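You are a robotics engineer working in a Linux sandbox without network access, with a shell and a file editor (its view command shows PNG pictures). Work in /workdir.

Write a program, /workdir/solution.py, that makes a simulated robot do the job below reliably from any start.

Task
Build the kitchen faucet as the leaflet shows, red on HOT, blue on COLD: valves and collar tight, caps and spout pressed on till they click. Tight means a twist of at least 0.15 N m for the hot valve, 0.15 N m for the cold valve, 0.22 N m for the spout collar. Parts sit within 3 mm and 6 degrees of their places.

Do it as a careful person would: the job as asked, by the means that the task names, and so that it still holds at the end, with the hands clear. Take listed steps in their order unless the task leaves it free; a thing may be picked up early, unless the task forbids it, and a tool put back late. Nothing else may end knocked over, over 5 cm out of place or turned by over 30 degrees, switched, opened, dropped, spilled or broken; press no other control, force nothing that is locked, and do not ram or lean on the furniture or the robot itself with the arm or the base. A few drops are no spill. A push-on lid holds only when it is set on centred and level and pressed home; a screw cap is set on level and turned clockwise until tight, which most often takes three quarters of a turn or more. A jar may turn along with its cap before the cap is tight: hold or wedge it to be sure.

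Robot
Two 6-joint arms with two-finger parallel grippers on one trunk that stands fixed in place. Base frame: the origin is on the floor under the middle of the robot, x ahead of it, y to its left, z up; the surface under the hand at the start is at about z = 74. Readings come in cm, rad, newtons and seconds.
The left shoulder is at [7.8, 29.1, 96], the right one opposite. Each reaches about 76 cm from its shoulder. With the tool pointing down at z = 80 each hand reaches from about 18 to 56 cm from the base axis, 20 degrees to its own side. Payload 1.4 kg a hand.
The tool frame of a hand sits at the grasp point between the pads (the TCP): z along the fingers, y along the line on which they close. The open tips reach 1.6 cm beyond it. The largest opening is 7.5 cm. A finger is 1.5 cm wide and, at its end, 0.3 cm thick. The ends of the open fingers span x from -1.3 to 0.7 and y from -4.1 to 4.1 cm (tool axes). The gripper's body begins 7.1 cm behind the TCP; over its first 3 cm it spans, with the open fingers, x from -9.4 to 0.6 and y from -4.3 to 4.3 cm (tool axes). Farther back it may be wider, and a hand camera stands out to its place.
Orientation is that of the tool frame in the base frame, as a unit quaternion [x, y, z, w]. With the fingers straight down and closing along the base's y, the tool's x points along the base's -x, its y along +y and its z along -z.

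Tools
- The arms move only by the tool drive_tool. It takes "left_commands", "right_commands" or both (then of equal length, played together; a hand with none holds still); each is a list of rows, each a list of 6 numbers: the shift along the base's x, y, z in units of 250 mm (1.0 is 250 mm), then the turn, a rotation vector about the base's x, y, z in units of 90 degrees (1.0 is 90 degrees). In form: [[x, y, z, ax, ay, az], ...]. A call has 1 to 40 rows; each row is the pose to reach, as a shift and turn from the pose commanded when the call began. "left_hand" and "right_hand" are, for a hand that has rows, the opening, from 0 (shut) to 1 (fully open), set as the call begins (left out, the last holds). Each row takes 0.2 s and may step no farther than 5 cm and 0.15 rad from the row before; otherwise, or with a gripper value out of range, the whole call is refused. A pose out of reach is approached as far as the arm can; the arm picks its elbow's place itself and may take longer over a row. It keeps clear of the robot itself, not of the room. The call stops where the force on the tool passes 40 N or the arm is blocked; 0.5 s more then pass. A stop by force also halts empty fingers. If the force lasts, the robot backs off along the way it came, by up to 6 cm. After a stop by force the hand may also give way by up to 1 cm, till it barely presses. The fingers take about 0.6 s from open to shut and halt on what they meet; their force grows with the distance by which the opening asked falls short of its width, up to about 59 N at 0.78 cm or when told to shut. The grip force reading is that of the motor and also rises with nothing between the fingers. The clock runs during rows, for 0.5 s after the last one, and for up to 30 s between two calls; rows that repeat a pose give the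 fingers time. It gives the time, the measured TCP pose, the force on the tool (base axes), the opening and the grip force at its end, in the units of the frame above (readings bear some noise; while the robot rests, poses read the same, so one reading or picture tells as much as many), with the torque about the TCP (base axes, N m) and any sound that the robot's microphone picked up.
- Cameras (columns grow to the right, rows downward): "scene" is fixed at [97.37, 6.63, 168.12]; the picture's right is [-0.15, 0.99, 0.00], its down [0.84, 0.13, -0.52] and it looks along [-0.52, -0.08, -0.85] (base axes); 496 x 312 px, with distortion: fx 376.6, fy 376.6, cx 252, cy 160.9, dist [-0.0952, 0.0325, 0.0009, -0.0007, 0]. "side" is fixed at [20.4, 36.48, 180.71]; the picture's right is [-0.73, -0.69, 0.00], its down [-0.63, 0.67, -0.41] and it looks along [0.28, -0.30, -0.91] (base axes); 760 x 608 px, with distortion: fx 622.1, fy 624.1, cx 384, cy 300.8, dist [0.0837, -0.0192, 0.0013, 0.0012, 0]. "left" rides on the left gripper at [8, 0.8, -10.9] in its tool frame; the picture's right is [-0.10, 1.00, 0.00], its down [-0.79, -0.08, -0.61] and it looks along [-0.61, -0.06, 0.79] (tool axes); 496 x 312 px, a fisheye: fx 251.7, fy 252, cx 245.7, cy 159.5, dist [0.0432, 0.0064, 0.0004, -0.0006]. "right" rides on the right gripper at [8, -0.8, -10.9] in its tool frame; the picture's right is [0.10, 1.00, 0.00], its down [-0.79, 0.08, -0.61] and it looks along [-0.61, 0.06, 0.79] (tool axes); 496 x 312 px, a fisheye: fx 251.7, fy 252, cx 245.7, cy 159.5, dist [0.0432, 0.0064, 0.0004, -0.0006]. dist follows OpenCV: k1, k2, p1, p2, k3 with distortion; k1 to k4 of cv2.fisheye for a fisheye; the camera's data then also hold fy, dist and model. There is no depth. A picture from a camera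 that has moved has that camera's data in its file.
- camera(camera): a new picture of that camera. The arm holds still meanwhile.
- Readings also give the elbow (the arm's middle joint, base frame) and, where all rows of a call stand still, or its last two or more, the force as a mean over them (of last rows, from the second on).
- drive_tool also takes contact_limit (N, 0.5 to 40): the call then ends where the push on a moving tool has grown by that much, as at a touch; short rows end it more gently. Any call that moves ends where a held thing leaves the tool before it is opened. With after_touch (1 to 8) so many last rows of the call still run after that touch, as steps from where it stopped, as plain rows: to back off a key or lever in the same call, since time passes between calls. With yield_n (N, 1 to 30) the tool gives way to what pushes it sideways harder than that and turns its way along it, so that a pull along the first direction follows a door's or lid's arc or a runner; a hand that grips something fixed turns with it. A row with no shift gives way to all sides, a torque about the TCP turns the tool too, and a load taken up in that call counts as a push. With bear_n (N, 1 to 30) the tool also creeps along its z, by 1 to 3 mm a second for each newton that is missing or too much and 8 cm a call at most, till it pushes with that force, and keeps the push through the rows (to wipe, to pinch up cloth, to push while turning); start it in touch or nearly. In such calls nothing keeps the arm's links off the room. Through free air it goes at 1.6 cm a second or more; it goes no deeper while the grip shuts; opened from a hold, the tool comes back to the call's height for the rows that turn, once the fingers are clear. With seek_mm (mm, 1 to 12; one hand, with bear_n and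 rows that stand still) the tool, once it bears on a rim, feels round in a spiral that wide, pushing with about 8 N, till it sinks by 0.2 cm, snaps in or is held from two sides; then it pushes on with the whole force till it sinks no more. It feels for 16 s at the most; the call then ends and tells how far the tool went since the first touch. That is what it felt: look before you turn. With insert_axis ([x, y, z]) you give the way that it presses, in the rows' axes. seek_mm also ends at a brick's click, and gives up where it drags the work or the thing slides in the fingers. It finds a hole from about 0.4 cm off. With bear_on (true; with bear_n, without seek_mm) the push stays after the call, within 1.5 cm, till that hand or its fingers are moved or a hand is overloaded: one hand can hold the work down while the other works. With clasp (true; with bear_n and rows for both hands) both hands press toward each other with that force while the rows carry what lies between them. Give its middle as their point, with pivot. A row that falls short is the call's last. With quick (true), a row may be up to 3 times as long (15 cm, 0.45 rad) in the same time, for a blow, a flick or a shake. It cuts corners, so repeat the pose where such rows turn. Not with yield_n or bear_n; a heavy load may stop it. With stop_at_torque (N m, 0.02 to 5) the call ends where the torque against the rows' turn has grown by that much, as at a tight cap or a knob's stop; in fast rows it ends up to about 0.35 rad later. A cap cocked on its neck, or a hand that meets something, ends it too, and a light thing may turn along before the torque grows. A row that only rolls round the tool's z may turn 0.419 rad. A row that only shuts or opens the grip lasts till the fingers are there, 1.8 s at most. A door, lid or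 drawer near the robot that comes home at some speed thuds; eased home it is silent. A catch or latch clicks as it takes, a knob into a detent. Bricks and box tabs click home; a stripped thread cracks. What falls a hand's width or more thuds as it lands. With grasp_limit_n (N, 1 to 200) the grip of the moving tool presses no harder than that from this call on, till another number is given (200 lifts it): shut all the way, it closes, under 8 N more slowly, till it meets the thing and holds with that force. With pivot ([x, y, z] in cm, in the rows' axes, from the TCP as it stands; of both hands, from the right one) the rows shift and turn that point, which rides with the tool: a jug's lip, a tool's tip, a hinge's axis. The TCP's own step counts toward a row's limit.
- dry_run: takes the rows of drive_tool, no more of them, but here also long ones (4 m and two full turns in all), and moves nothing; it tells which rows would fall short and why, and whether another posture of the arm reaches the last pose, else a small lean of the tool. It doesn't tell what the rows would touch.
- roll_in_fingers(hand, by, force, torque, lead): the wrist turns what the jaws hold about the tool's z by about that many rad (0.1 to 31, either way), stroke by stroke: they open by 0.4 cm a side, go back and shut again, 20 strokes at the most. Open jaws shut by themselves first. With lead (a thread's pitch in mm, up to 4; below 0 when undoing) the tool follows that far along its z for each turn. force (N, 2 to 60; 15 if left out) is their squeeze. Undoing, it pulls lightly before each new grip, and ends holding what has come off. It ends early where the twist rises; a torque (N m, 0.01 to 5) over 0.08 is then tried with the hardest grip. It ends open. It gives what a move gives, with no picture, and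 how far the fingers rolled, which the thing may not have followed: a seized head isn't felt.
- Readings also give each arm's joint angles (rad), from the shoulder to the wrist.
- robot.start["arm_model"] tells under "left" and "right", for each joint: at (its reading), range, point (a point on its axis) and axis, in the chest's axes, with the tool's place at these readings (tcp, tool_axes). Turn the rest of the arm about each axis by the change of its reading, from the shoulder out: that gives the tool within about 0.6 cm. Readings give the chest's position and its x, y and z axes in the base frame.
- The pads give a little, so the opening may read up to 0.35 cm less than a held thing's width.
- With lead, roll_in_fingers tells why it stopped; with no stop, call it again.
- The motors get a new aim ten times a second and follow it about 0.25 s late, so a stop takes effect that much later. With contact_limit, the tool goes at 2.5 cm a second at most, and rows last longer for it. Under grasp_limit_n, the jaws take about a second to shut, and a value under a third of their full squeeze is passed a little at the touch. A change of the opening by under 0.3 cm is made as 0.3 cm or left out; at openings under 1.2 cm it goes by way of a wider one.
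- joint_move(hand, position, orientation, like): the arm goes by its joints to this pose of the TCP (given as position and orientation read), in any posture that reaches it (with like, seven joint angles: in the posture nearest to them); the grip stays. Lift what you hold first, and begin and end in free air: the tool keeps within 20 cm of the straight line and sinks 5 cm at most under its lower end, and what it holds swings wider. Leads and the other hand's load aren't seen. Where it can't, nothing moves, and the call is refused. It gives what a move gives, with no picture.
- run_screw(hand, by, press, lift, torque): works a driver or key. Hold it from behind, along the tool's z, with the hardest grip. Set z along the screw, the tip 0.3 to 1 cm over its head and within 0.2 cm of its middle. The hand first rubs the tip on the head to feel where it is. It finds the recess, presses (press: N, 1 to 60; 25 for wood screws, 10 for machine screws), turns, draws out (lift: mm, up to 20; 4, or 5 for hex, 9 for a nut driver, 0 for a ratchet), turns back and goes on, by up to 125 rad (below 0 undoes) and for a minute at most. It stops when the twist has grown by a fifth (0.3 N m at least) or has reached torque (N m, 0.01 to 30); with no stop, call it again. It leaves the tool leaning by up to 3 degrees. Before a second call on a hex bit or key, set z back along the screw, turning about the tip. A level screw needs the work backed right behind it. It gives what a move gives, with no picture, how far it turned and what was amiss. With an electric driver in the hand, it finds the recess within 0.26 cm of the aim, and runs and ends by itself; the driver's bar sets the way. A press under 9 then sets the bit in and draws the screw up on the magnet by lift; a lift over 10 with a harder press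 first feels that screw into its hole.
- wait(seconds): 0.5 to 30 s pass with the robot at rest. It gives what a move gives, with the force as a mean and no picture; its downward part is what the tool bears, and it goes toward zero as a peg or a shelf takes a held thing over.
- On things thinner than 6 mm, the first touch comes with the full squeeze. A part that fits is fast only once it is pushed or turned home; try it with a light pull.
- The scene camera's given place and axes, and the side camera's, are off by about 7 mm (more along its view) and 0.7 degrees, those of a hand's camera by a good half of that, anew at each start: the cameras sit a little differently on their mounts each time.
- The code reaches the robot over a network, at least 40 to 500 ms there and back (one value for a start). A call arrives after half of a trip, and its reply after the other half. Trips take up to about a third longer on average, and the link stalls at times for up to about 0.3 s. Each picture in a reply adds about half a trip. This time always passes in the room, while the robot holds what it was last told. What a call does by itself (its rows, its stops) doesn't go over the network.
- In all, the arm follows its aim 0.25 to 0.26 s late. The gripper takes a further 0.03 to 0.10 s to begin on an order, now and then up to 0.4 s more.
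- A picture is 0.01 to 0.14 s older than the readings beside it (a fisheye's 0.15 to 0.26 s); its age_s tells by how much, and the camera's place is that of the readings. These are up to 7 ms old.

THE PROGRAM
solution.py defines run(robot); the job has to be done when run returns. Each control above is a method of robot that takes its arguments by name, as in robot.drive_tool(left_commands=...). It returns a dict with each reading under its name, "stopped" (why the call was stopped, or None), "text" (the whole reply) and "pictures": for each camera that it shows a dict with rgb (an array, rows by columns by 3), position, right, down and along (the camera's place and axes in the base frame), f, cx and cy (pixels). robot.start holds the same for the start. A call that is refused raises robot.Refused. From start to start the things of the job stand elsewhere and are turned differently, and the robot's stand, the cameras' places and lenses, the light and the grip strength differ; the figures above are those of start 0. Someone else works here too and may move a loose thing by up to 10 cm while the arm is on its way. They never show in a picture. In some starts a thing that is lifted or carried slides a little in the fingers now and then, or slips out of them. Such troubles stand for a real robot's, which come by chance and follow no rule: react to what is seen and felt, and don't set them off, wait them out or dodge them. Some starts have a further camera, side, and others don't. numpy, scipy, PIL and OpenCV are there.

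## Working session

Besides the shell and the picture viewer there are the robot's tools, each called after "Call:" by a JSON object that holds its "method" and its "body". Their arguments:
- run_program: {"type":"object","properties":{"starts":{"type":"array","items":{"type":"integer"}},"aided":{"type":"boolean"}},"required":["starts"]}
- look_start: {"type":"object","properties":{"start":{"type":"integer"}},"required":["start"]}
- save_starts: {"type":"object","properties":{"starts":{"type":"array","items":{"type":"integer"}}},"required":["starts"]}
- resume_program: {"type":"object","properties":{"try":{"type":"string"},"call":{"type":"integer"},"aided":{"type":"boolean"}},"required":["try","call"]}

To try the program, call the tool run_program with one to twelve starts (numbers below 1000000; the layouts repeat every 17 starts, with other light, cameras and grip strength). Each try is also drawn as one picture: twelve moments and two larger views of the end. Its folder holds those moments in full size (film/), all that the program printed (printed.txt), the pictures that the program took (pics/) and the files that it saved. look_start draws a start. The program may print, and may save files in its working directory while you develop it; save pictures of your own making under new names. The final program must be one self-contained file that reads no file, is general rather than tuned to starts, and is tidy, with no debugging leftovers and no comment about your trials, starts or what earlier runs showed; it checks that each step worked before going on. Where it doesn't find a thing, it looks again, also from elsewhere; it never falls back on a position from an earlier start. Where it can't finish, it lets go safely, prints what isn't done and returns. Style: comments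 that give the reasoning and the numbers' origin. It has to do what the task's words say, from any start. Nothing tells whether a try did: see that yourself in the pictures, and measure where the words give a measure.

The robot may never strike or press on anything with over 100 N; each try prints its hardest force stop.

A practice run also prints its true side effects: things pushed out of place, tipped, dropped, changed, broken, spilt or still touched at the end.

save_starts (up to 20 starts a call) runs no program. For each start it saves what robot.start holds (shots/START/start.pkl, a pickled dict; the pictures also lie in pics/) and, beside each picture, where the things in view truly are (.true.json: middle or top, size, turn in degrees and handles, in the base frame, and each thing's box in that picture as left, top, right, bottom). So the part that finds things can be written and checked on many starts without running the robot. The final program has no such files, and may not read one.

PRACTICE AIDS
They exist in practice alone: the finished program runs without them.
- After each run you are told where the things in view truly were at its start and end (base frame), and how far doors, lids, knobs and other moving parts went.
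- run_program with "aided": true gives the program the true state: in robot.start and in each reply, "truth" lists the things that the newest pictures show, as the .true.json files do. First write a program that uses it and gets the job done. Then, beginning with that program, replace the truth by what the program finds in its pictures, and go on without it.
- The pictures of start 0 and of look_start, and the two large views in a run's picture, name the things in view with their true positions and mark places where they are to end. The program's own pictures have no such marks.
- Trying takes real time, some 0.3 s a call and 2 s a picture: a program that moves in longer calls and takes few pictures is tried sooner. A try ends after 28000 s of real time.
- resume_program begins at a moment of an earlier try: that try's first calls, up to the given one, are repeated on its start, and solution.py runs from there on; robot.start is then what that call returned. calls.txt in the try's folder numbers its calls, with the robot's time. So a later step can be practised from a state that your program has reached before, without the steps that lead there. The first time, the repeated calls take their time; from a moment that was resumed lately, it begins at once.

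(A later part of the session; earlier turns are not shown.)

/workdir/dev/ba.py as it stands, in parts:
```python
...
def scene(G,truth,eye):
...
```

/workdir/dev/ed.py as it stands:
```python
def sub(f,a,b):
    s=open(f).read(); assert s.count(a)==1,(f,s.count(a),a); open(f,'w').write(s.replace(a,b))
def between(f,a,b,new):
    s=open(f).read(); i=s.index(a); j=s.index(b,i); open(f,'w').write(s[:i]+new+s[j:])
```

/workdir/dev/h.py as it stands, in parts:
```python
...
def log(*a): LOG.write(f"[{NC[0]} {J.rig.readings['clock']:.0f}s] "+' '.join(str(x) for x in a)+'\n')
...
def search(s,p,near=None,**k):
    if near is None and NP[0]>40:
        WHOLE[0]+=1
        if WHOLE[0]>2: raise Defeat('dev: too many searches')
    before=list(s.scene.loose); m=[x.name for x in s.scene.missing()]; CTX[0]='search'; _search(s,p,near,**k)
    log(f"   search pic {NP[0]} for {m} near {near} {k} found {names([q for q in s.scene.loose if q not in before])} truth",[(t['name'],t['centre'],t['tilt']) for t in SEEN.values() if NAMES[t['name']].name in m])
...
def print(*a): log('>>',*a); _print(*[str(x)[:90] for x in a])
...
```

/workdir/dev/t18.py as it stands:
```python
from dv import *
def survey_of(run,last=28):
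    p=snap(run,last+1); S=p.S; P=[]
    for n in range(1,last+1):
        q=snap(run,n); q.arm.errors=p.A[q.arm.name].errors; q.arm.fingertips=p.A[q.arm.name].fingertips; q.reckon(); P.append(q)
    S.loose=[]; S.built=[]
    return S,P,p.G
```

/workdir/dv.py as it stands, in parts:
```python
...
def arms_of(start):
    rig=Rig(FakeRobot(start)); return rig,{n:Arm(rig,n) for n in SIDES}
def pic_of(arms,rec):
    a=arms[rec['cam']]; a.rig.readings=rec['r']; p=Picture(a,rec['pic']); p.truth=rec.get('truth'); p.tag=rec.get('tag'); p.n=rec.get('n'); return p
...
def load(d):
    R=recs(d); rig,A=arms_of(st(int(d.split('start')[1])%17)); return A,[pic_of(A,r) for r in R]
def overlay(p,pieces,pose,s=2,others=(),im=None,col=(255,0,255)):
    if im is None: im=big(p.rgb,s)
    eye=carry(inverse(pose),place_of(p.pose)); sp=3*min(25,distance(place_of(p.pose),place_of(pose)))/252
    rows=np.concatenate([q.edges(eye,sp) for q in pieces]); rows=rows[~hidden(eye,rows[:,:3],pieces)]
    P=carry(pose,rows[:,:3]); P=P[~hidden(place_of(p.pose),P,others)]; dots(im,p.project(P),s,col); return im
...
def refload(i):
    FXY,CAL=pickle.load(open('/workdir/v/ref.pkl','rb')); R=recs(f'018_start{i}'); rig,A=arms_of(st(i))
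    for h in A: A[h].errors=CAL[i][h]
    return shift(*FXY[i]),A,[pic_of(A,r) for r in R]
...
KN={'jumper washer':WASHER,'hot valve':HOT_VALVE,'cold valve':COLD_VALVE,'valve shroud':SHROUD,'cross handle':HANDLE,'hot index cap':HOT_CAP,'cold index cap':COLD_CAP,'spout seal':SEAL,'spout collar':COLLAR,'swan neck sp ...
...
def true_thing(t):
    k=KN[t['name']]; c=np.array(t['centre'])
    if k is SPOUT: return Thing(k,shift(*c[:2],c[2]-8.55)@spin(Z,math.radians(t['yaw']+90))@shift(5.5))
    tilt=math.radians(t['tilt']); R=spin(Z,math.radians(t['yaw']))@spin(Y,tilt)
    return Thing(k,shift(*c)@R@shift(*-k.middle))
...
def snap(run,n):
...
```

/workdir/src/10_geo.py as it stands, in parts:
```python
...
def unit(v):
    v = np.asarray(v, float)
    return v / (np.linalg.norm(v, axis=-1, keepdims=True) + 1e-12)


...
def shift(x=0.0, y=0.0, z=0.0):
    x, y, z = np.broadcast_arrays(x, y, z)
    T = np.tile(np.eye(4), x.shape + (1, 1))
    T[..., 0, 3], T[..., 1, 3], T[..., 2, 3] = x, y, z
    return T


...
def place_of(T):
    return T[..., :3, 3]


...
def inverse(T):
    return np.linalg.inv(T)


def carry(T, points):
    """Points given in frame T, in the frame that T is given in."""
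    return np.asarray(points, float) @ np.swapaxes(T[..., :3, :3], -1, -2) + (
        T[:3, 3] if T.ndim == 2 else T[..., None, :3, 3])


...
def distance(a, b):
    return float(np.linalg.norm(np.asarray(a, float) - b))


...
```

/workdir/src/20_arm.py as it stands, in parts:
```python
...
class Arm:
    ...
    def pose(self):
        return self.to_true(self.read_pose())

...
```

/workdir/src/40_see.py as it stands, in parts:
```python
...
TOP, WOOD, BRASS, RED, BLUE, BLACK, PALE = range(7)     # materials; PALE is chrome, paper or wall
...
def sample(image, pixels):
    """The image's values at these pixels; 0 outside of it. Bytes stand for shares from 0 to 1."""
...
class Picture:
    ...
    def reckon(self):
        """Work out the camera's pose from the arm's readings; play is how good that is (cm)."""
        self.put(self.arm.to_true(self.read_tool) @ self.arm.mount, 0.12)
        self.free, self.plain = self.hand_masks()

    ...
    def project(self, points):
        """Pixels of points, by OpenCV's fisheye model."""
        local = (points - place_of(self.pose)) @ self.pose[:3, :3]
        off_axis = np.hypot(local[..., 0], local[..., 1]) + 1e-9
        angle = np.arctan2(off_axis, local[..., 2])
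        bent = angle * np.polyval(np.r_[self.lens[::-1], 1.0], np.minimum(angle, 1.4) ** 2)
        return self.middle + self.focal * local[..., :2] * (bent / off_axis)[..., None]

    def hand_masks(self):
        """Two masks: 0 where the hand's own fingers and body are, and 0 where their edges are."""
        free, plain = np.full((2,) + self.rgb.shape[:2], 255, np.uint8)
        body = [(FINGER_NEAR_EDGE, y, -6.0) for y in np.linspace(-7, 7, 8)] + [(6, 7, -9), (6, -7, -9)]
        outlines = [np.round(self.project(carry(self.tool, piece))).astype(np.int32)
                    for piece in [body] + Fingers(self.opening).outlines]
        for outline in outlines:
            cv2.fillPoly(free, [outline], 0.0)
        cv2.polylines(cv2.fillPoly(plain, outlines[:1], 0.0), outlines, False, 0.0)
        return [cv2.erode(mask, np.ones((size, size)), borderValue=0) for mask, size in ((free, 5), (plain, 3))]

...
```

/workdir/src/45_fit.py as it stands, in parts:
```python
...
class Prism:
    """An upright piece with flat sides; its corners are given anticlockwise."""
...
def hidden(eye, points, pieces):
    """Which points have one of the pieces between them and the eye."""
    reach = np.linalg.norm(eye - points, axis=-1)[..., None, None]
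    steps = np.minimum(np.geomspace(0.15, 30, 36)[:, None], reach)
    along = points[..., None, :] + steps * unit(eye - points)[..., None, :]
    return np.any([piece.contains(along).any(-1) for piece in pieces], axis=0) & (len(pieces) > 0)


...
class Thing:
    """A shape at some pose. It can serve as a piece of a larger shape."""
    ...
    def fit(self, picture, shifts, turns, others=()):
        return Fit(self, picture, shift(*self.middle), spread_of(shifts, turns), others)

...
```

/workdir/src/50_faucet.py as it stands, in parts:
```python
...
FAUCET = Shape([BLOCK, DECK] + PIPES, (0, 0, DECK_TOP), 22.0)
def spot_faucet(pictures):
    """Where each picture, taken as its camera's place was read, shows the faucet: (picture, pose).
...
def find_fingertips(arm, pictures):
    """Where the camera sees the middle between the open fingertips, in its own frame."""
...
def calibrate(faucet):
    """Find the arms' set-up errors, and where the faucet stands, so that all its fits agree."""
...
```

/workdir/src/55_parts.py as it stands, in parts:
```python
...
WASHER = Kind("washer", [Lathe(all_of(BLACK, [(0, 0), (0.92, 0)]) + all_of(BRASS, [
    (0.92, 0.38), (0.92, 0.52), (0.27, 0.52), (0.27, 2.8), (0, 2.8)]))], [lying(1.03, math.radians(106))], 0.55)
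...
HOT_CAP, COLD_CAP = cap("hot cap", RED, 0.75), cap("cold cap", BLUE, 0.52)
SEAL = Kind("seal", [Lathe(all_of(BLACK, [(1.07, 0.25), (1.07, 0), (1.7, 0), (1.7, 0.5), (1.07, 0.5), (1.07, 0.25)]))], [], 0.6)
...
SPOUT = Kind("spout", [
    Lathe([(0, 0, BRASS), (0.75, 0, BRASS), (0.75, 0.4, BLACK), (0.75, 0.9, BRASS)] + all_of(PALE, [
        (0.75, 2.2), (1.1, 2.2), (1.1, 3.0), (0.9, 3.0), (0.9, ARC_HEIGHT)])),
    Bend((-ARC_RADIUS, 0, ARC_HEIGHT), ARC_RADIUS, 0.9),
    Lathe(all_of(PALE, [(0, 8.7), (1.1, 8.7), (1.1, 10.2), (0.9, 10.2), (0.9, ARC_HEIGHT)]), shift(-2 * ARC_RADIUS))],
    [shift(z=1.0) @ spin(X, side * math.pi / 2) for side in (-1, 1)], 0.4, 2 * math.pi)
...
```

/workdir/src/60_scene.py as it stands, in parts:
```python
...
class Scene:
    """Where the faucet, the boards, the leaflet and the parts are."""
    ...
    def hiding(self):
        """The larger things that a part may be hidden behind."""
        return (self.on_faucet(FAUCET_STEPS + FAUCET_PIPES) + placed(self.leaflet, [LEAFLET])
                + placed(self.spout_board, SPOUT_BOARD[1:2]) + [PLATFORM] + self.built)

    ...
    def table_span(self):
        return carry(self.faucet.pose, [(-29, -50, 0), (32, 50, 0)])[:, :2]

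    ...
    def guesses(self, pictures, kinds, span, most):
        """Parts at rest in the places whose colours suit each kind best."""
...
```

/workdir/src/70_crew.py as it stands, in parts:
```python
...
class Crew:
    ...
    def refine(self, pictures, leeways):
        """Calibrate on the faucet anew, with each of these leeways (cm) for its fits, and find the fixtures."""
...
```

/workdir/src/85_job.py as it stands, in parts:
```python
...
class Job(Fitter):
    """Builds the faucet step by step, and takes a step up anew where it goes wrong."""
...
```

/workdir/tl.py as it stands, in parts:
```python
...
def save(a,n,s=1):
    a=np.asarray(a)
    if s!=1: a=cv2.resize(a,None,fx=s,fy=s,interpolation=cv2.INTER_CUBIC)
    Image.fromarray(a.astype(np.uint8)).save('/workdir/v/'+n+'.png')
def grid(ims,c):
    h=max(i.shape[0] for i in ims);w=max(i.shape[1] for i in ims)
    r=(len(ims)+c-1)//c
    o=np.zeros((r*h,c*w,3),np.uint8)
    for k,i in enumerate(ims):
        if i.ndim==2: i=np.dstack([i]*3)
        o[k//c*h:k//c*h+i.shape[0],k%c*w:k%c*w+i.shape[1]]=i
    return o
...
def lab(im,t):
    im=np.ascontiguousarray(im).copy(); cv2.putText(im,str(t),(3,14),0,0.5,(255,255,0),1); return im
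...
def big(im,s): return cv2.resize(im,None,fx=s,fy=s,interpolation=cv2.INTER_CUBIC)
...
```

```bash
cd /workdir && for s in 46 37 34; do echo "== $s"; grep -n -B4 -A3 ">> Setback" runs/029_start$s/log.txt | cut -c1-250; done
```

```text
== 46
133-[854 1246s]    next_move collar right grip 0 cost 2.6 tilt 45>37 from [ 63.69 -14.94  75.82] rest (array([ 34.9 , -12.13,  74.  ]), np.True_)
134-[855 1253s]    ! stopped in row 19 (right hand): the force on the tool passed its limit at 40 N (the readings are from after the stop); the commanded pose is now the measured one
135-[856 1254s]    ! stopped in row 2 (right hand): the force on the tool passed its limit at 40 N (the readings are from after the stop); the commanded pose is now the measured one
136-[856 1254s]    take SETBACK stopped in row 19 (right hand): the force on the tool passed its limit at 40 N (the readings are from after the stop); the commanded pose is now the measured one
137:[856 1254s] >> Setback: stopped in row 19 (right hand): the force on the tool passed its limit at 40 N (the readings are from after the stop); the commanded pose is now the measured one
138-[856 1254s] STEP collar
139-[856 1254s]    next_move collar right grip 0 cost 3.3 tilt 27>68 from [ 63.69 -14.94  75.82] rest None
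140-[862 1263s]    inspect pic 140 0.80 0.13/221 0.49/213 moved [ 0.26  0.09 -0.01] err [0.09 0.16 0.11] tilt 90/90 true [65.0, -13.9, 75.7] yaw -117.0
--
160-[1052 1537s]    next_move spout right grip 0 cost 1.0 tilt 46>45 from [ 48.27 -32.32  83.35] rest None
161-[1060 1552s]    take pic 156 0.48/198 0.39/206 0.49/128 width 1.74 force 51.1 hold [ 9.27  0.01 12.99]
162-[1061 1560s]    ! None right hand out of reach, approached as far as the arm can: row 34 (row 34: the arm can't take that pose from this posture; short by 1.3 cm and 0.0 rad)
163-[1062 1560s]    insert SETBACK a pose was out of reach
164:[1062 1560s] >> Setback: a pose was out of reach
165-[1074 1575s]    sink 2.00 3.0 74.87/-2 74.68/-1 74.63/-1 74.46/-0 74.22/-1 74.03/-0 73.91/4 73.91/2 73.89/5 foot [-7.15  1.54]
166-[1078 1580s]    set_down ok
167-[1078 1580s]    lay_aside ok
== 37
39-[276 507s]    inspect pic 57 0.95 0.51/117 0.46/91 moved [ 0.07 -0.14  0.01] err [-0.22  0.13  0.17] tilt 90/90 true [18.9, 23.2, 75.3] yaw -172.0
40-[276 507s]    next_move cold valve left grip 1 cost 5.6 tilt 23>15 from [18.02 23.38 75.47] rest (array([29.91, -5.22, 75.3 ]), np.False_)
41-[285 529s]    take pic 58 0.51/118 0.44/88 0.49/131 width 2.94 force 57.4 hold [-1.34  0.    0.13]
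42-[285 529s]    set_down SETBACK no clear way was found
43:[285 529s] >> Setback: no clear way was found
44-[292 541s]    sink 2.00 3.0 76.01/-3 75.93/-2 75.75/-1 75.60/-1 75.57/3 foot [-9.67 34.95]
45-[296 546s]    set_down ok
46-[296 546s]    lay_aside ok
== 34
29-[171 316s]    next_move hot valve left grip 0 cost 5.3 tilt 47>45 from [68.78 14.12 75.37] rest (array([28.65,  8.13, 75.3 ]), np.False_)
30-[178 338s]    inspect pic 48 1.01 0.56/131 0.45/88 moved [-0.08 -0.1  -0.04] err [ 0.05 -0.08  0.02] tilt 90/90 true [69.2, 14.2, 75.3] yaw 27.0
31-[178 338s]    next_move hot valve left grip 0 cost 5.4 tilt 47>45 from [68.71 14.03 75.32] rest (array([28.65,  8.13, 75.3 ]), np.False_)
32-[187 361s]    take SETBACK the fingers didn't catch the hot valve
33:[187 361s] >> Setback: the fingers didn't catch the hot valve
34-[187 361s] STEP hot valve
35-[187 361s]    next_move hot valve left grip 1 cost 6.3 tilt 38>37 from [68.71 14.03 75.32] rest (array([30.98,  9.1 , 75.3 ]), np.False_)
36-[193 377s]    inspect pic 51 1.05 0.59/118 0.48/110 moved [-0.44  0.02  0.05] err [ 0.01 -0.06  0.07] tilt 90/90 true [68.8, 14.2, 75.3] yaw 2.0
--
56-[353 706s]    next_move cold valve left grip 0 cost 2.1 tilt 30>60 from [28.44 16.74 75.27] rest None
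57-[362 724s]    take pic 64 0.55/151 0.53/129 0.52/177 width 0.68 force 59.6 hold [ 4.44 -0.    3.24]
58-[363 728s]    ! stopped in row 15 (left hand): the held thing left the tool; the commanded pose is now the measured one
59-[364 729s]    insert SETBACK stopped in row 15 (left hand): the held thing left the tool; the commanded pose is now the measured one
60:[364 729s] >> Setback: stopped in row 15 (left hand): the held thing left the tool; the commanded pose is now the measured one
61-[380 754s]    search pic 69 for ['cold valve'] near [36.04 10.43 83.17] {'reach': np.float64(13.280243893371345)} found [('cold valve', 1.14, [43.9, 4.0, 75.3])] truth [('cold valve', [44.4, 4.2, 75.3], 90)]
62-[380 754s] STEP cold valve
63-[380 754s]    next_move cold valve left grip 0 cost 2.0 tilt 45>45 from [43.86  4.03 75.27] rest (array([30.98,  7.3 , 74.  ]), np.True_)
```

```bash
cd /workdir && cat > dev/drops.py <<'E'
import glob,re,sys
import numpy as np
FAU=[(53.5,0),(48.5,0),(38.5,-5),(43.5,-5),(43.5,5),(53.5,-5),(53.5,5),(43.5,-5),(38.5,5),(53.5,5),(48.5,5),(53.5,0),(53.5,5),(53.5,-5),(43.5,0),(43.5,0),(53.5,5)]
for f in sorted(sum([glob.glob(f'/workdir/runs/{r}_*/log.txt') for r in sys.argv[1:]],[])):
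    L=open(f).read().split('\n'); i=int(f.split('start')[1].split('/')[0])
    for k,l in enumerate(L):
        if '>> Setback' in l and 'left the tool' in l:
            ph=[x.split()[2] for x in L[k-3:k] if 'SETBACK' in x]
            for m in L[k+1:k+6]:
                g=re.search(r"search pic \d+ for (\[.*?\]) near \[(.*?)\].*truth (\[.*)",m)
                if g:
                    near=np.array(g[2].split(),float); T=eval(g[3]); t=min(T,key=lambda t:np.hypot(*(np.array(t[1][:2])-near[:2]))) if T else None
                    print(f.split('/')[-2],ph,g[1],'from',near,'edge %.0f'%(near[0]-FAU[i%17][0]+27.5),'to',t and t[1],t and t[2],'dist %.0f'%np.hypot(*(np.array(t[1][:2])-near[:2])) if t else ''); break
E
python3 - 027 028 029 < dev/drops.py
```

```text
027_start0 ['insert'] ['shroud'] from [47.35 40.24 80.6 ] edge 21 to [57.1, 42.1, 76.6] 0 dist 10
027_start3 ['insert'] ['hot valve', 'handle'] from [25.85 29.38 91.86] edge 10 to [28.5, 27.1, 75.3] 90 dist 3
027_start3 ['insert'] ['collar'] from [22.49  9.13 90.02] edge 6 to [27.6, 9.9, 75.7] 90 dist 5
027_start4 ['take'] ['washer'] from [27.6  24.43 78.29] edge 12 to [27.8, 26.6, 74.6] 106 dist 2
027_start4 ['insert'] ['handle'] from [34.89 -7.29 90.72] edge 19 to [30.8, -10.4, 74.8] 0 dist 5
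027_start6 ['insert'] ['hot valve'] from [65.65 36.18 90.55] edge 40 to [69.3, 36.3, 75.3] 90 dist 4
027_start6 ['insert'] ['shroud'] from [47.54 -4.45 94.69] edge 22 to [41.0, -4.7, 76.6] 180 dist 7
027_start7 ['insert'] ['collar'] from [25.4   9.33 91.84] edge 9 to [25.0, 13.8, 76.4] 0 dist 4
028_start17 ['insert'] ['hot valve'] from [48.14  9.56 90.01] edge 22 to [37.7, 16.7, 75.3] 90 dist 13
028_start17 ['insert'] ['handle'] from [51.22 22.32 91.6 ] edge 25 to [51.2, 26.3, 75.3] 12 dist 4
028_start18 ['take'] ['cold cap'] from [41.28 20.41 77.59] edge 20 to [41.9, 18.4, 74.8] 0 dist 2
028_start21 ['insert'] ['hot cap'] from [44.3  15.19 90.55] edge 28 to [47.0, 23.9, 75.0] 87 dist 9
028_start21 ['take'] ['collar'] from [54.3  22.01 78.75] edge 38 to [58.1, 21.7, 75.7] 90 dist 4
028_start28 ['insert'] ['washer'] from [50.05 13.68 91.22] edge 24 to [53.4, 10.2, 80.2] 0 dist 5
028_start29 ['take'] ['cold valve'] from [30.19 14.96 78.75] edge 4 to [27.9, 14.0, 75.3] 90 dist 2
028_start29 ['insert'] ['shroud'] from [46.22 13.74 92.26] edge 20 to [44.4, 2.9, 76.6] 0 dist 11
028_start30 ['insert'] ['washer'] from [52.4  11.03 86.16] edge 26 to [59.0, 13.8, 75.4] 0 dist 7
028_start30 ['set_down'] ['washer'] from [37.42 -4.98 83.91] edge 11 to [30.7, -0.5, 75.4] 0 dist 8
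028_start31 ['insert'] ['handle'] from [ 35.99 -21.71  88.6 ] edge 20 to [29.1, -26.5, 74.8] 0 dist 8
028_start32 ['insert'] ['handle'] from [27.94 -8.76 93.48] edge 12 to [25.8, -15.5, 74.8] 0 dist 7
029_start34 ['insert'] ['cold valve'] from [36.04 10.43 83.17] edge 10 to [44.4, 4.2, 75.3] 90 dist 10
029_start35 ['insert'] ['collar'] from [38.26 -0.5  87.9 ] edge 17 to [34.4, 7.5, 75.7] 90 dist 9
029_start35 ['set_down'] ['collar'] from [26.8  11.93 87.71] edge 6 to [16.7, 35.9, 1.7] 90 dist 26
029_start38 ['insert'] ['shroud'] from [33.76  0.71 91.05] edge 18 to [18.4, 0.4, 76.1] 89 dist 15
029_start38 ['insert'] ['handle'] from [29.12 14.97 85.41] edge 13 to [30.1, 14.2, 74.8] 0 dist 1
029_start39 ['set_down'] ['cold valve', 'hot cap'] from [32.4  -7.19 90.83] edge 6 to [33.0, 3.6, 77.3] 0 dist 11
029_start39 ['insert'] ['cold valve', 'hot cap'] from [36.19  0.63 86.54] edge 10 to [34.7, 2.5, 77.3] 0 dist 2
029_start39 ['insert'] ['cold valve'] from [34.35  1.81 86.03] edge 8 to [34.6, 2.4, 77.3] 0 dist 1
029_start41 ['take'] ['handle'] from [ 51.96 -16.    77.62] edge 36 to [52.0, -14.1, 74.8] 0 dist 2
029_start42 ['set_down'] ['cold valve'] from [42.68 46.02 82.63] edge 32 to [47.1, 50.4, 75.3] 90 dist 6
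029_start42 ['set_down'] ['cold valve'] from [31.37 22.5  95.16] edge 20 to [48.0, 30.0, 75.3] 90 dist 18
029_start42 ['insert'] ['collar'] from [34.37  1.85 86.43] edge 23 to [28.7, -0.6, 76.4] 0 dist 6
029_start42 ['insert'] ['collar'] from [31.31  1.63 87.58] edge 20 to [28.5, 0.4, 76.4] 0 dist 3
```

```bash
cd /workdir && python3 - <<'E'
import glob,re,numpy as np
np.set_printoptions(precision=2,suppress=True,linewidth=200)
FAU=[(53.5,0),(48.5,0),(38.5,-5),(43.5,-5),(43.5,5),(53.5,-5),(53.5,5),(43.5,-5),(38.5,5),(53.5,5),(48.5,5),(53.5,0),(53.5,5),(53.5,-5),(43.5,0),(43.5,0),(53.5,5)]
for f in sorted(glob.glob('runs/02[89]_*/log.txt')):
    i=int(f.split('start')[1].split('/')[0]); E=[];T=[]; hy=[]
    sp=False
    for l in open(f):
        g=re.search(r"inspect pic.* err \[(.*?)\].* true \[(.*?)\]",l)
        if 'STEP spout' in l: sp=True
        if g and not sp:
            e=np.array(g[1].split(),float)
            if np.linalg.norm(e)<1.5: E.append(e); T.append(np.array(g[2].split(','),float)[:2]-FAU[i%17])
        g=re.search(r"measure.* hold \[(.*?)\].*tilt (\d+)/(\d+)",l)
        if g and sp: hy.append(f"{float(g[1].split()[1]):.2f}({g[2]}/{g[3]})")
        g=re.search(r"sink 3.*foot \[(.*?)\]",l)
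        if g and sp: hy.append('S')
        g=re.search(r"press.*click (\d).*foot \[(.*?)\]",l)
        if g and sp: hy.append(f'P{g[1]} [{g[2]}]')
    E=np.array(E);T=np.array(T); c=np.linalg.lstsq(np.c_[T,np.ones(len(T))],E[:,2],rcond=None)[0]
    print(f.split('/')[1],'rms',np.sqrt((E**2).mean(0)),'max',abs(E).max(0),'z slope deg',np.degrees(c[:2]),'z0 %.2f'%c[2],' '.join(hy[:9]))
E
```

```text
028_start17 rms [0.13 0.14 0.06] max [0.27 0.24 0.15] z slope deg [-0.15 -0.  ] z0 -0.01 
028_start18 rms [0.21 0.31 0.12] max [0.46 0.75 0.28] z slope deg [-0.23 -0.06] z0 0.01 -0.24(1/1) -0.17(1/1) S S S -0.18(0/1) -0.20(0/1) S P1 [ 0.41 -0.17]
028_start21 rms [0.14 0.16 0.1 ] max [0.43 0.44 0.28] z slope deg [-0.07 -0.08] z0 0.08 0.30(1/1) 0.39(1/1) S P1 [0.52 0.36]
028_start23 rms [0.18 0.27 0.08] max [0.29 0.71 0.18] z slope deg [ 0.08 -0.12] z0 0.08 0.24(1/1) 0.15(2/2) S P1 [ 0.72 -0.11]
028_start25 rms [0.26 0.2  0.1 ] max [0.53 0.4  0.16] z slope deg [-0.02 -0.09] z0 0.08 
028_start26 rms [0.11 0.2  0.11] max [0.37 0.66 0.26] z slope deg [-0.02  0.07] z0 0.07 
028_start27 rms [0.12 0.22 0.13] max [0.29 0.58 0.27] z slope deg [-0.35 -0.09] z0 -0.00 0.13(2/1) -0.12(1/1) -0.01(0/1) -0.02(2/1) S P1 [0.36 0.15]
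028_start28 rms [0.14 0.23 0.16] max [0.28 0.46 0.48] z slope deg [-0.5   0.21] z0 -0.10 0.37(0/1) 0.56(1/2) 0.53(1/2) S P1 [0.41 0.26]
028_start29 rms [0.15 0.1  0.03] max [0.31 0.18 0.07] z slope deg [-0.11 -0.04] z0 -0.01 
028_start30 rms [0.18 0.15 0.07] max [0.3  0.49 0.16] z slope deg [-0.1   0.02] z0 0.00 -0.18(2/2) -0.20(1/2) S P1 [0.6  0.32]
028_start31 rms [0.12 0.13 0.08] max [0.23 0.26 0.16] z slope deg [-0.15 -0.03] z0 0.02 0.62(3/1) 0.58(1/2) S S S 0.60(1/3) 0.83(1/3) 0.78(0/3) S
028_start32 rms [0.13 0.09 0.05] max [0.25 0.19 0.1 ] z slope deg [-0.02 -0.01] z0 0.02 0.52(1/2) 0.47(1/1) 0.45(0/1) S P1 [ 0.11 -0.04]
029_start33 rms [0.16 0.16 0.1 ] max [0.3  0.51 0.3 ] z slope deg [-0.09 -0.07] z0 0.05 
029_start34 rms [0.09 0.14 0.08] max [0.18 0.3  0.18] z slope deg [ 0.03 -0.07] z0 0.02 -0.19(1/1) -0.06(1/0) S P1 [ 0.61 -0.03]
029_start35 rms [0.22 0.3  0.13] max [0.48 0.75 0.24] z slope deg [-0.24 -0.06] z0 0.01 
029_start36 rms [0.14 0.13 0.1 ] max [0.22 0.31 0.18] z slope deg [-0.17 -0.01] z0 0.05 0.38(1/2) 0.93(2/3) 0.96(1/3) S S S 0.77(0/4) 0.89(1/4) S
029_start37 rms [0.12 0.13 0.1 ] max [0.24 0.39 0.21] z slope deg [-0.21  0.01] z0 0.02 0.39(1/2) 0.49(1/2) S P1 [ 0.11 -0.17]
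029_start38 rms [0.26 0.11 0.09] max [0.66 0.24 0.21] z slope deg [ 0.08 -0.05] z0 0.08 0.65(3/2) 0.77(1/1) 0.74(1/1) S S S 0.67(2/3) 0.83(2/2) S
029_start39 rms [0.37 0.28 0.19] max [0.68 0.56 0.42] z slope deg [-0.5   0.14] z0 -0.03 
029_start40 rms [0.16 0.25 0.08] max [0.3  0.59 0.16] z slope deg [ 0.05 -0.16] z0 0.07 0.29(1/1) 0.28(0/0) 0.37(1/1) S P1 [0.49 0.09]
029_start41 rms [0.15 0.16 0.14] max [0.31 0.3  0.29] z slope deg [-0.26  0.01] z0 0.05 -0.14(1/2) -0.20(1/2) S P1 [0.1  0.03]
029_start42 rms [0.2  0.22 0.16] max [0.55 0.57 0.38] z slope deg [-0.02 -0.19] z0 0.12 0.52(1/1) 0.54(0/2) 0.59(1/2) S S S 0.56(1/3) 0.71(1/3) 0.63(1/3)
029_start43 rms [0.08 0.25 0.15] max [0.14 0.47 0.28] z slope deg [-0.06  0.09] z0 0.09 
029_start46 rms [0.09 0.11 0.09] max [0.19 0.18 0.17] z slope deg [-0.11 -0.12] z0 0.05 -0.11(2/1) -0.04(1/3) S P1 [-0.12  0.6 ]
```

```bash
cd /workdir && python3 - <<E
exec(open('dev/t18.py').read())
S,P,G=survey_of('029_start39')
g=[g for g in S.guesses(P,[SPOUT],S.table_span(),3)][-2]
points=carry(g.pose,SPOUT.body[::len(SPOUT.body)//40]); ims=[]
for p in P:
    a=sample(p.free,p.project(points)); h=hidden(place_of(p.pose),points,S.hiding())
    w=(a*~h).mean()**2/distance(place_of(p.pose),g.middle)
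    if a.mean()>.2:
        f=g.fit(p,(.6,.6,.15),(.03,.03,.15),S.hiding())
        print(p.n,round(a.mean(),2),round(h.mean(),2),round(w*100,2),round(f.support,2),f.count)
        if p.n in (8,9,10,21,23,28):
            im=overlay(p,SPOUT.pieces,g.pose,1.3); m=cv2.resize(p.free,im.shape[1::-1])<128; im[m,1]=np.minimum(im[m,1]+60,255); ims.append(lab(im,str(p.n)))
save(grid(ims,3),'s'); print(S.leaflet)
E
```

```text
1 0.29 0.02 0.08 0.25 22
5 0.27 0.0 0.11 0.06 91
7 0.39 0.0 0.27 0.04 57
8 0.98 0.0 2.27 0.18 115
10 0.62 0.0 0.9 0.41 97
16 0.22 0.0 0.14 0.25 77
17 0.27 0.0 0.17 0.43 33
22 0.43 0.0 0.34 0.2 45
25 0.41 0.0 0.35 0.32 73
27 0.24 0.0 0.13 0.29 50
28 0.34 0.05 0.24 0.49 35
[[ 0.99 -0.16  0.   65.68]
 [ 0.16  0.99  0.    1.26]
 [ 0.    0.    1.    0.  ]
 [ 0.    0.    0.    1.  ]]
```

View /workdir/v/s.png

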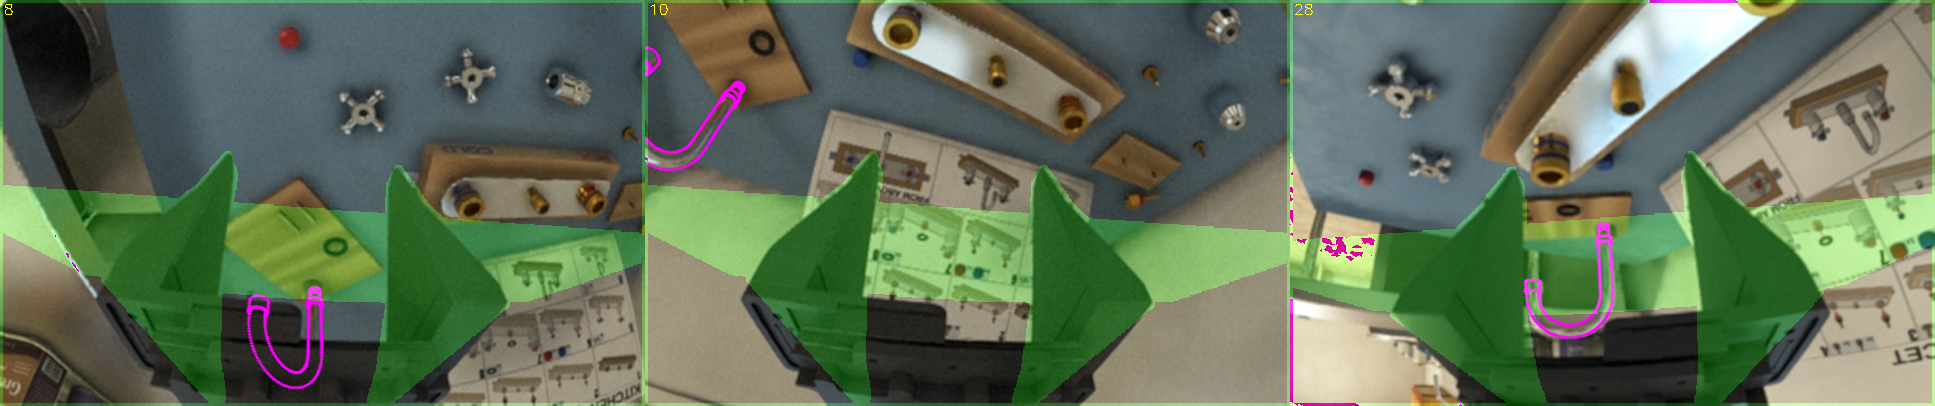

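```bash
cd /workdir && cp -r src src_old8 && python3 - <<E
exec(open('dev/ed.py').read())
sub('src/40_see.py','[(6, 7, -9), (6, -7, -9)]','[(0, 9, -8), (-9, 15, -9), (-9, -15, -9), (0, -9, -8)]')
E
python3 - <<E
from dv import *
ims=[]
for run,n in (('029_start39',8),('029_start39',28),('029_start36',175),('029_start33',149)):
    p=snap(run,n); im=big(p.rgb,1.3); m=cv2.resize(p.free,im.shape[1::-1])<128; im[m,1]=np.minimum(im[m,1].astype(int)+60,255); ims.append(lab(im,str(p.n)))
save(grid(ims,2),'s')
E
cat dev/t6.py; cat dev/par.sh
```

```text
from dv import *
FXY=pickle.load(open('v/ref.pkl','rb'))[0]
for i in eval(sys.argv[1]):
    A,P=load(f'018_start{i}'); P=[p for p in P if p.tag!='narrow']; TT=truths(P); t0=time.time(); S,mis=calib(A,P); t1=time.time()
    S.find_fixtures(P); S.find_parts(P,S.table_span()); L=S.loose; t2=time.time()
    def report():
        G=shift(*FXY[i])@inverse(S.faucet.pose); line=''
        for t in TT:
            if t['name'] not in KN: continue
            c=[q for q in L if q.shape is KN[t['name']]]; q=min(c,key=lambda q:distance(carry(G,q.middle),t['centre'])) if c else None
            d=distance(carry(G,q.middle),t['centre']) if q else 99; dt=np.degrees(math.acos(np.clip(q.pose[2,2],-1,1)))-t['tilt'] if q else 0
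            line+=f"{KN[t['name']].name[:6]} "+(f"{q.rating:.2f}/{d:.1f}"+(f'/T{dt:.0f}' if abs(dt)>6 else '') if d<2 else 'MISSING')+' '
        print('  ',line,len(L))
    print(i,len(mis),np.median(mis).round(1),'t',round(t1-t0),round(t2-t1)); report()
(OMP_NUM_THREADS=1 python3 - "range(0,${2:-12},2)" < dev/$1.py > /tmp/a.txt 2>&1 &  OMP_NUM_THREADS=1 python3 - "range(1,${2:-12},2)" < dev/$1.py > /tmp/b.txt 2>&1; wait); cat /tmp/a.txt /tmp/b.txt
```

View /workdir/v/s.png

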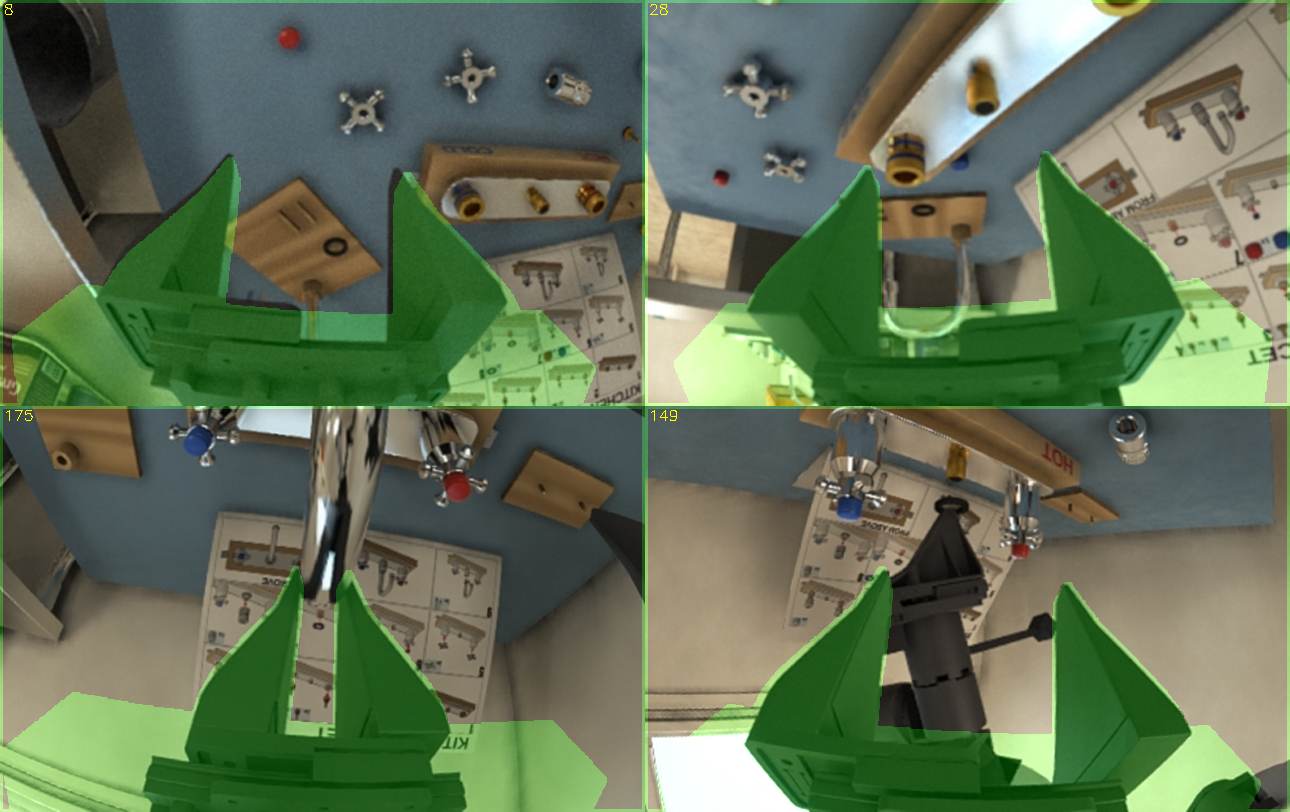

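```bash
cd /workdir && python3 - <<E
exec(open('dev/ed.py').read())
sub('src/40_see.py','for y in np.linspace(-7, 7, 8)] + [(0, 9, -8), (-9, 15, -9), (-9, -15, -9), (0, -9, -8)]','for y in np.linspace(-6.5, 6.5, 8)] + [(-9, 14, -9), (-9, -14, -9)]')
E
python3 - <<E
from dv import *
T=Prism([(41.5,48.5),(-27.5,48.5),(-27.5,-48.5),(41.5,-48.5)],71.0,74.0,PALE)
ims=[]
for i,ns in ((0,(0,6,11)),(2,(0,6,5)),(4,(0,7,11))):
    F,A,P=refload(i); P=[p for p in P if p.tag!='narrow']
    for n in ns:
        p=P[n]; p.reckon(); ims.append(lab(overlay(p,[T],F,1.3),f'{i} {n} {np.round(place_of(p.pose)-place_of(F))}'))
save(grid(ims,3),'s')
E
```

```text
(no output)
```

View /workdir/v/s.png

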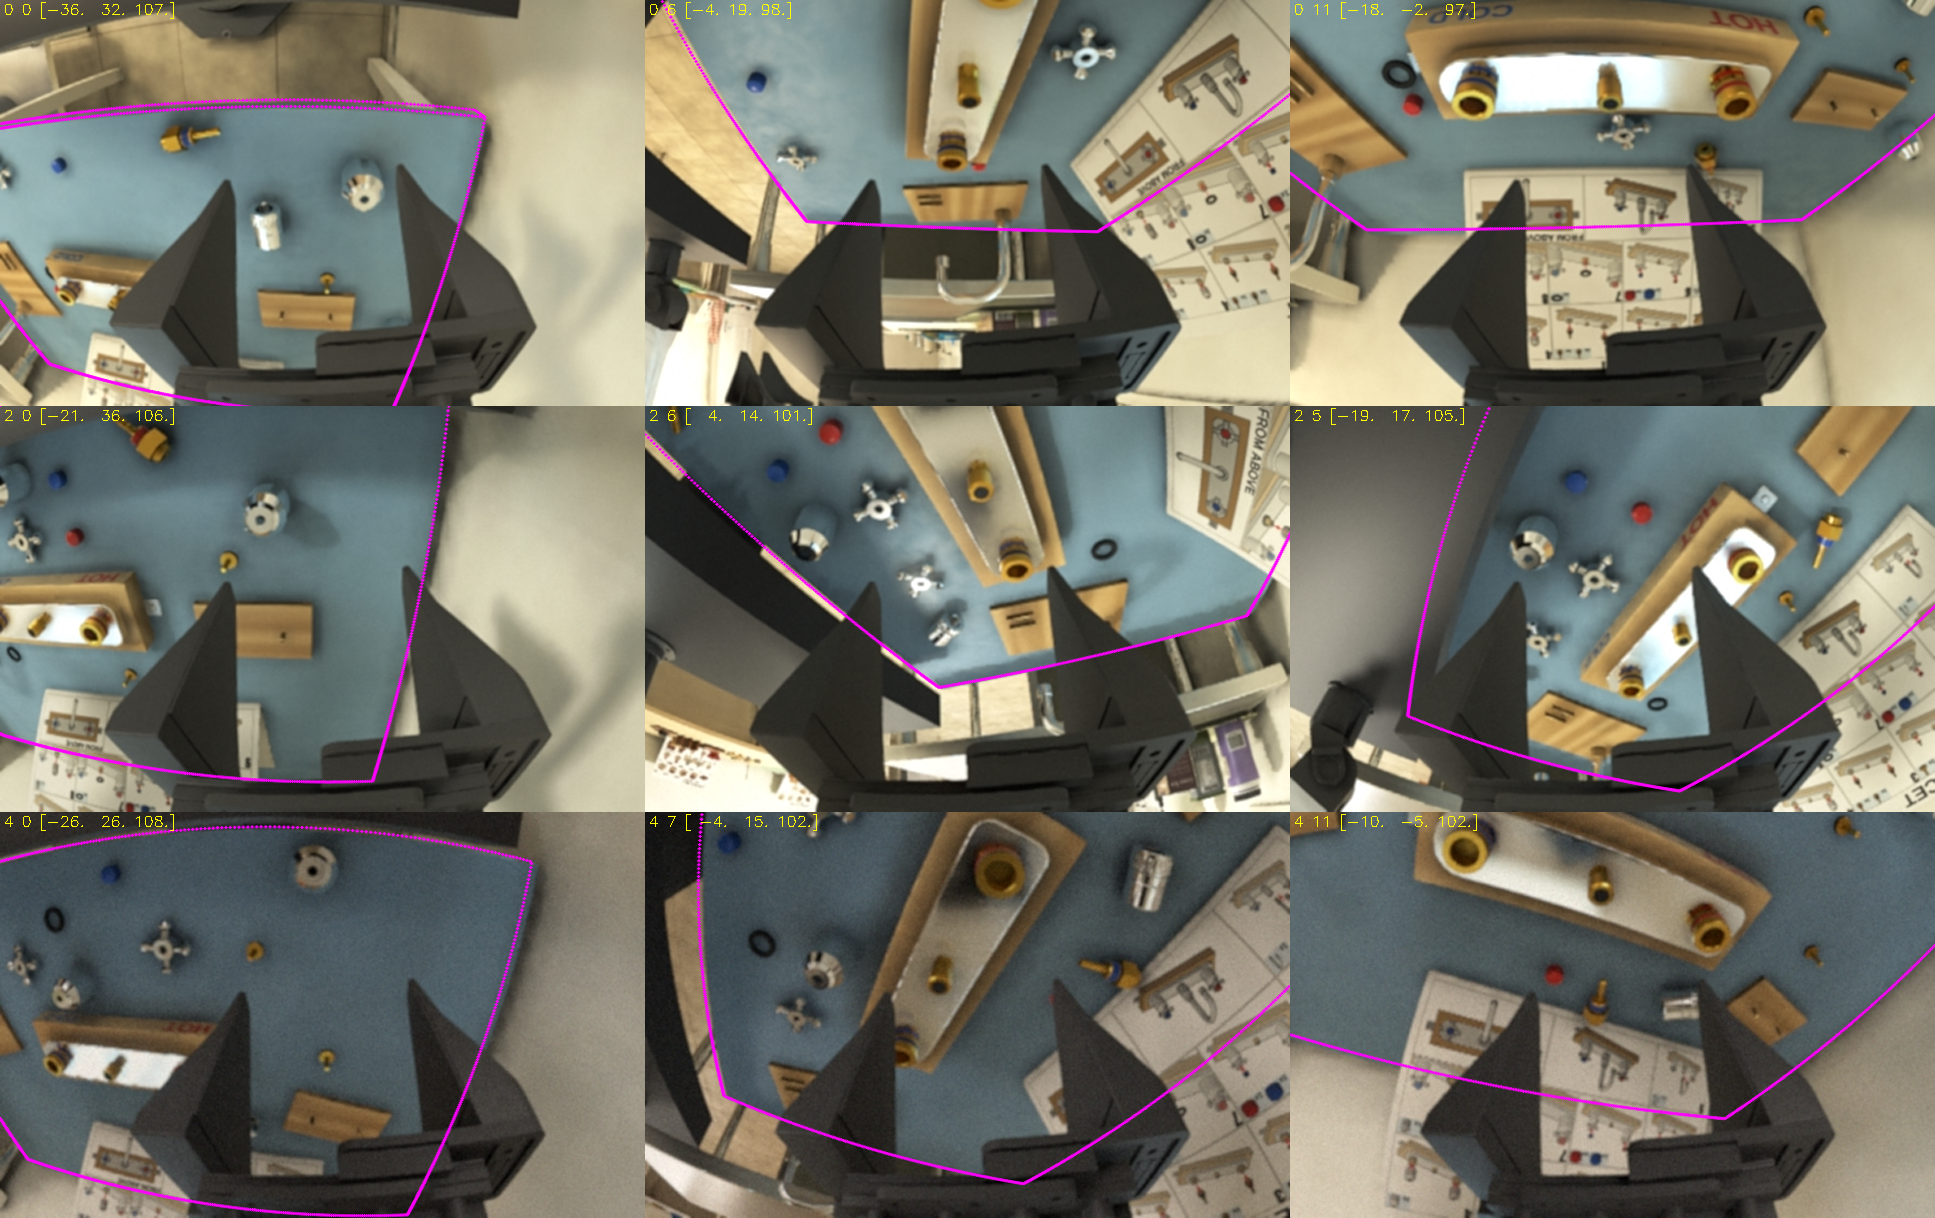

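```bash
cd /workdir && nproc && cat > dev/t19.py <<'E'
from dv import *
RUNS=sorted(os.path.basename(d) for d in glob.glob('runs/02[89]_*'))
def raw_survey(run):
    "the first 28 pictures with fresh arms"
    d=f'runs/{run}'; rig,A=arms_of(pickle.load(open(d+'/start.pkl','rb'))); P=[]
    for n in range(1,29):
        r=pickle.load(open(f'{d}/snap{n:04d}.pkl','rb')); r['pic']['rgb']=cv2.imdecode(r['pic']['rgb'],1); P.append(pic_of(A,r))
    j=Job.__new__(Job); j.arms=list(A.values()); j.rig=rig
    first=P[:12]
    for a in j.arms: find_fingertips(a,[p for p in first if p.arm is a])
    spotted=spot_faucet(first)
    j.scene=Scene(spotted[0][1]); j.scene.faucet.fits=[f for f in (Thing(FAUCET,T).fit(p,.7,.05) for p,T in spotted) if f.support>.45]
    calibrate(j.scene.faucet); j.refine(first,(0.5,)); j.refine(P,(0.4,.25,.15))
    return j,P
def quality(j,P,i):
    G=j.scene.faucet.pose@inverse(shift(*FAU[i%17])); R=[]
    for p in P:
        for t in p.truth or []:
            k=KN.get(t['name'])
            if k in (HOT_CAP,COLD_CAP,SEAL,WASHER) and t['tilt']<3:
                q=true_thing(t); q.pose=G@q.pose; ray=q.middle-place_of(p.pose)
                if np.linalg.norm(ray)>48: continue
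                f=q.fit(p,.7,.01,j.scene.hiding())
                if f.support>.65*k.usual and f.count>18:
                    e=place_of(f.pivot)-q.middle; R.append(np.linalg.norm(np.cross(e,unit(ray))))
    return np.array(R)
if len(sys.argv)>1:
  for k in eval(sys.argv[1]):
    run=RUNS[k]; i=int(run.split('start')[1]); t0=time.time(); j,P=raw_survey(run); t1=time.time(); R=quality(j,P,i)
    print(run,'fits',len(j.scene.faucet.fits),'faucet',j.scene.faucet.pose[:2,3]-FAU[i%17],len(R),'med %.2f p90 %.2f'%(np.median(R),np.percentile(R,90)),'t',round(t1-t0),flush=True)
E
time sh dev/par.sh t19 24 | tee /tmp/base19.txt
```

```text
2
028_start17 fits 23 faucet [-0.59 -0.  ] 53 med 0.22 p90 0.37 t 16
028_start21 fits 26 faucet [-0.85  1.02] 58 med 0.20 p90 0.35 t 15
028_start25 fits 25 faucet [-0.38  0.33] 35 med 0.20 p90 0.48 t 15
028_start27 fits 24 faucet [0.13 0.35] 32 med 0.18 p90 0.28 t 15
028_start29 fits 23 faucet [-0.73 -1.18] 37 med 0.22 p90 0.42 t 15
028_start31 fits 25 faucet [0.56 1.85] 58 med 0.16 p90 0.31 t 15
029_start33 fits 24 faucet [ 0.51 -0.28] 60 med 0.18 p90 0.38 t 16
029_start35 fits 23 faucet [0.61 2.35] 46 med 0.21 p90 0.44 t 15
029_start37 fits 26 faucet [-0.59  0.08] 65 med 0.18 p90 0.31 t 15
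029_start39 fits 20 faucet [-1.37 -0.09] 41 med 0.24 p90 0.72 t 16
029_start41 fits 25 faucet [ 0.66 -0.92] 32 med 0.24 p90 0.48 t 15
029_start43 fits 22 faucet [-0.36  1.51] 64 med 0.16 p90 0.29 t 15
028_start18 fits 26 faucet [0.53 2.56] 48 med 0.23 p90 0.53 t 15
028_start23 fits 25 faucet [ 0.59 -0.37] 23 med 0.17 p90 0.37 t 15
028_start26 fits 23 faucet [-0.29  1.65] 63 med 0.17 p90 0.31 t 15
028_start28 fits 24 faucet [-0.52  1.31] 34 med 0.23 p90 0.37 t 15
028_start30 fits 24 faucet [-0.08  0.35] 44 med 0.20 p90 0.33 t 15
028_start32 fits 24 faucet [-0.72  0.43] 35 med 0.17 p90 0.51 t 15
029_start34 fits 24 faucet [-0.44 -0.13] 56 med 0.20 p90 0.42 t 16
029_start36 fits 25 faucet [0.31 0.3 ] 67 med 0.17 p90 0.29 t 15
029_start38 fits 24 faucet [-0.88  1.14] 58 med 0.22 p90 0.45 t 15
029_start40 fits 25 faucet [ 0.57 -0.32] 22 med 0.24 p90 0.36 t 16
029_start42 fits 25 faucet [-0.44  0.27] 34 med 0.16 p90 0.33 t 15
029_start46 fits 25 faucet [-0.64 -0.92] 37 med 0.24 p90 0.45 t 15
real	3m13.058s
user	6m21.535s
sys	0m1.034s
```

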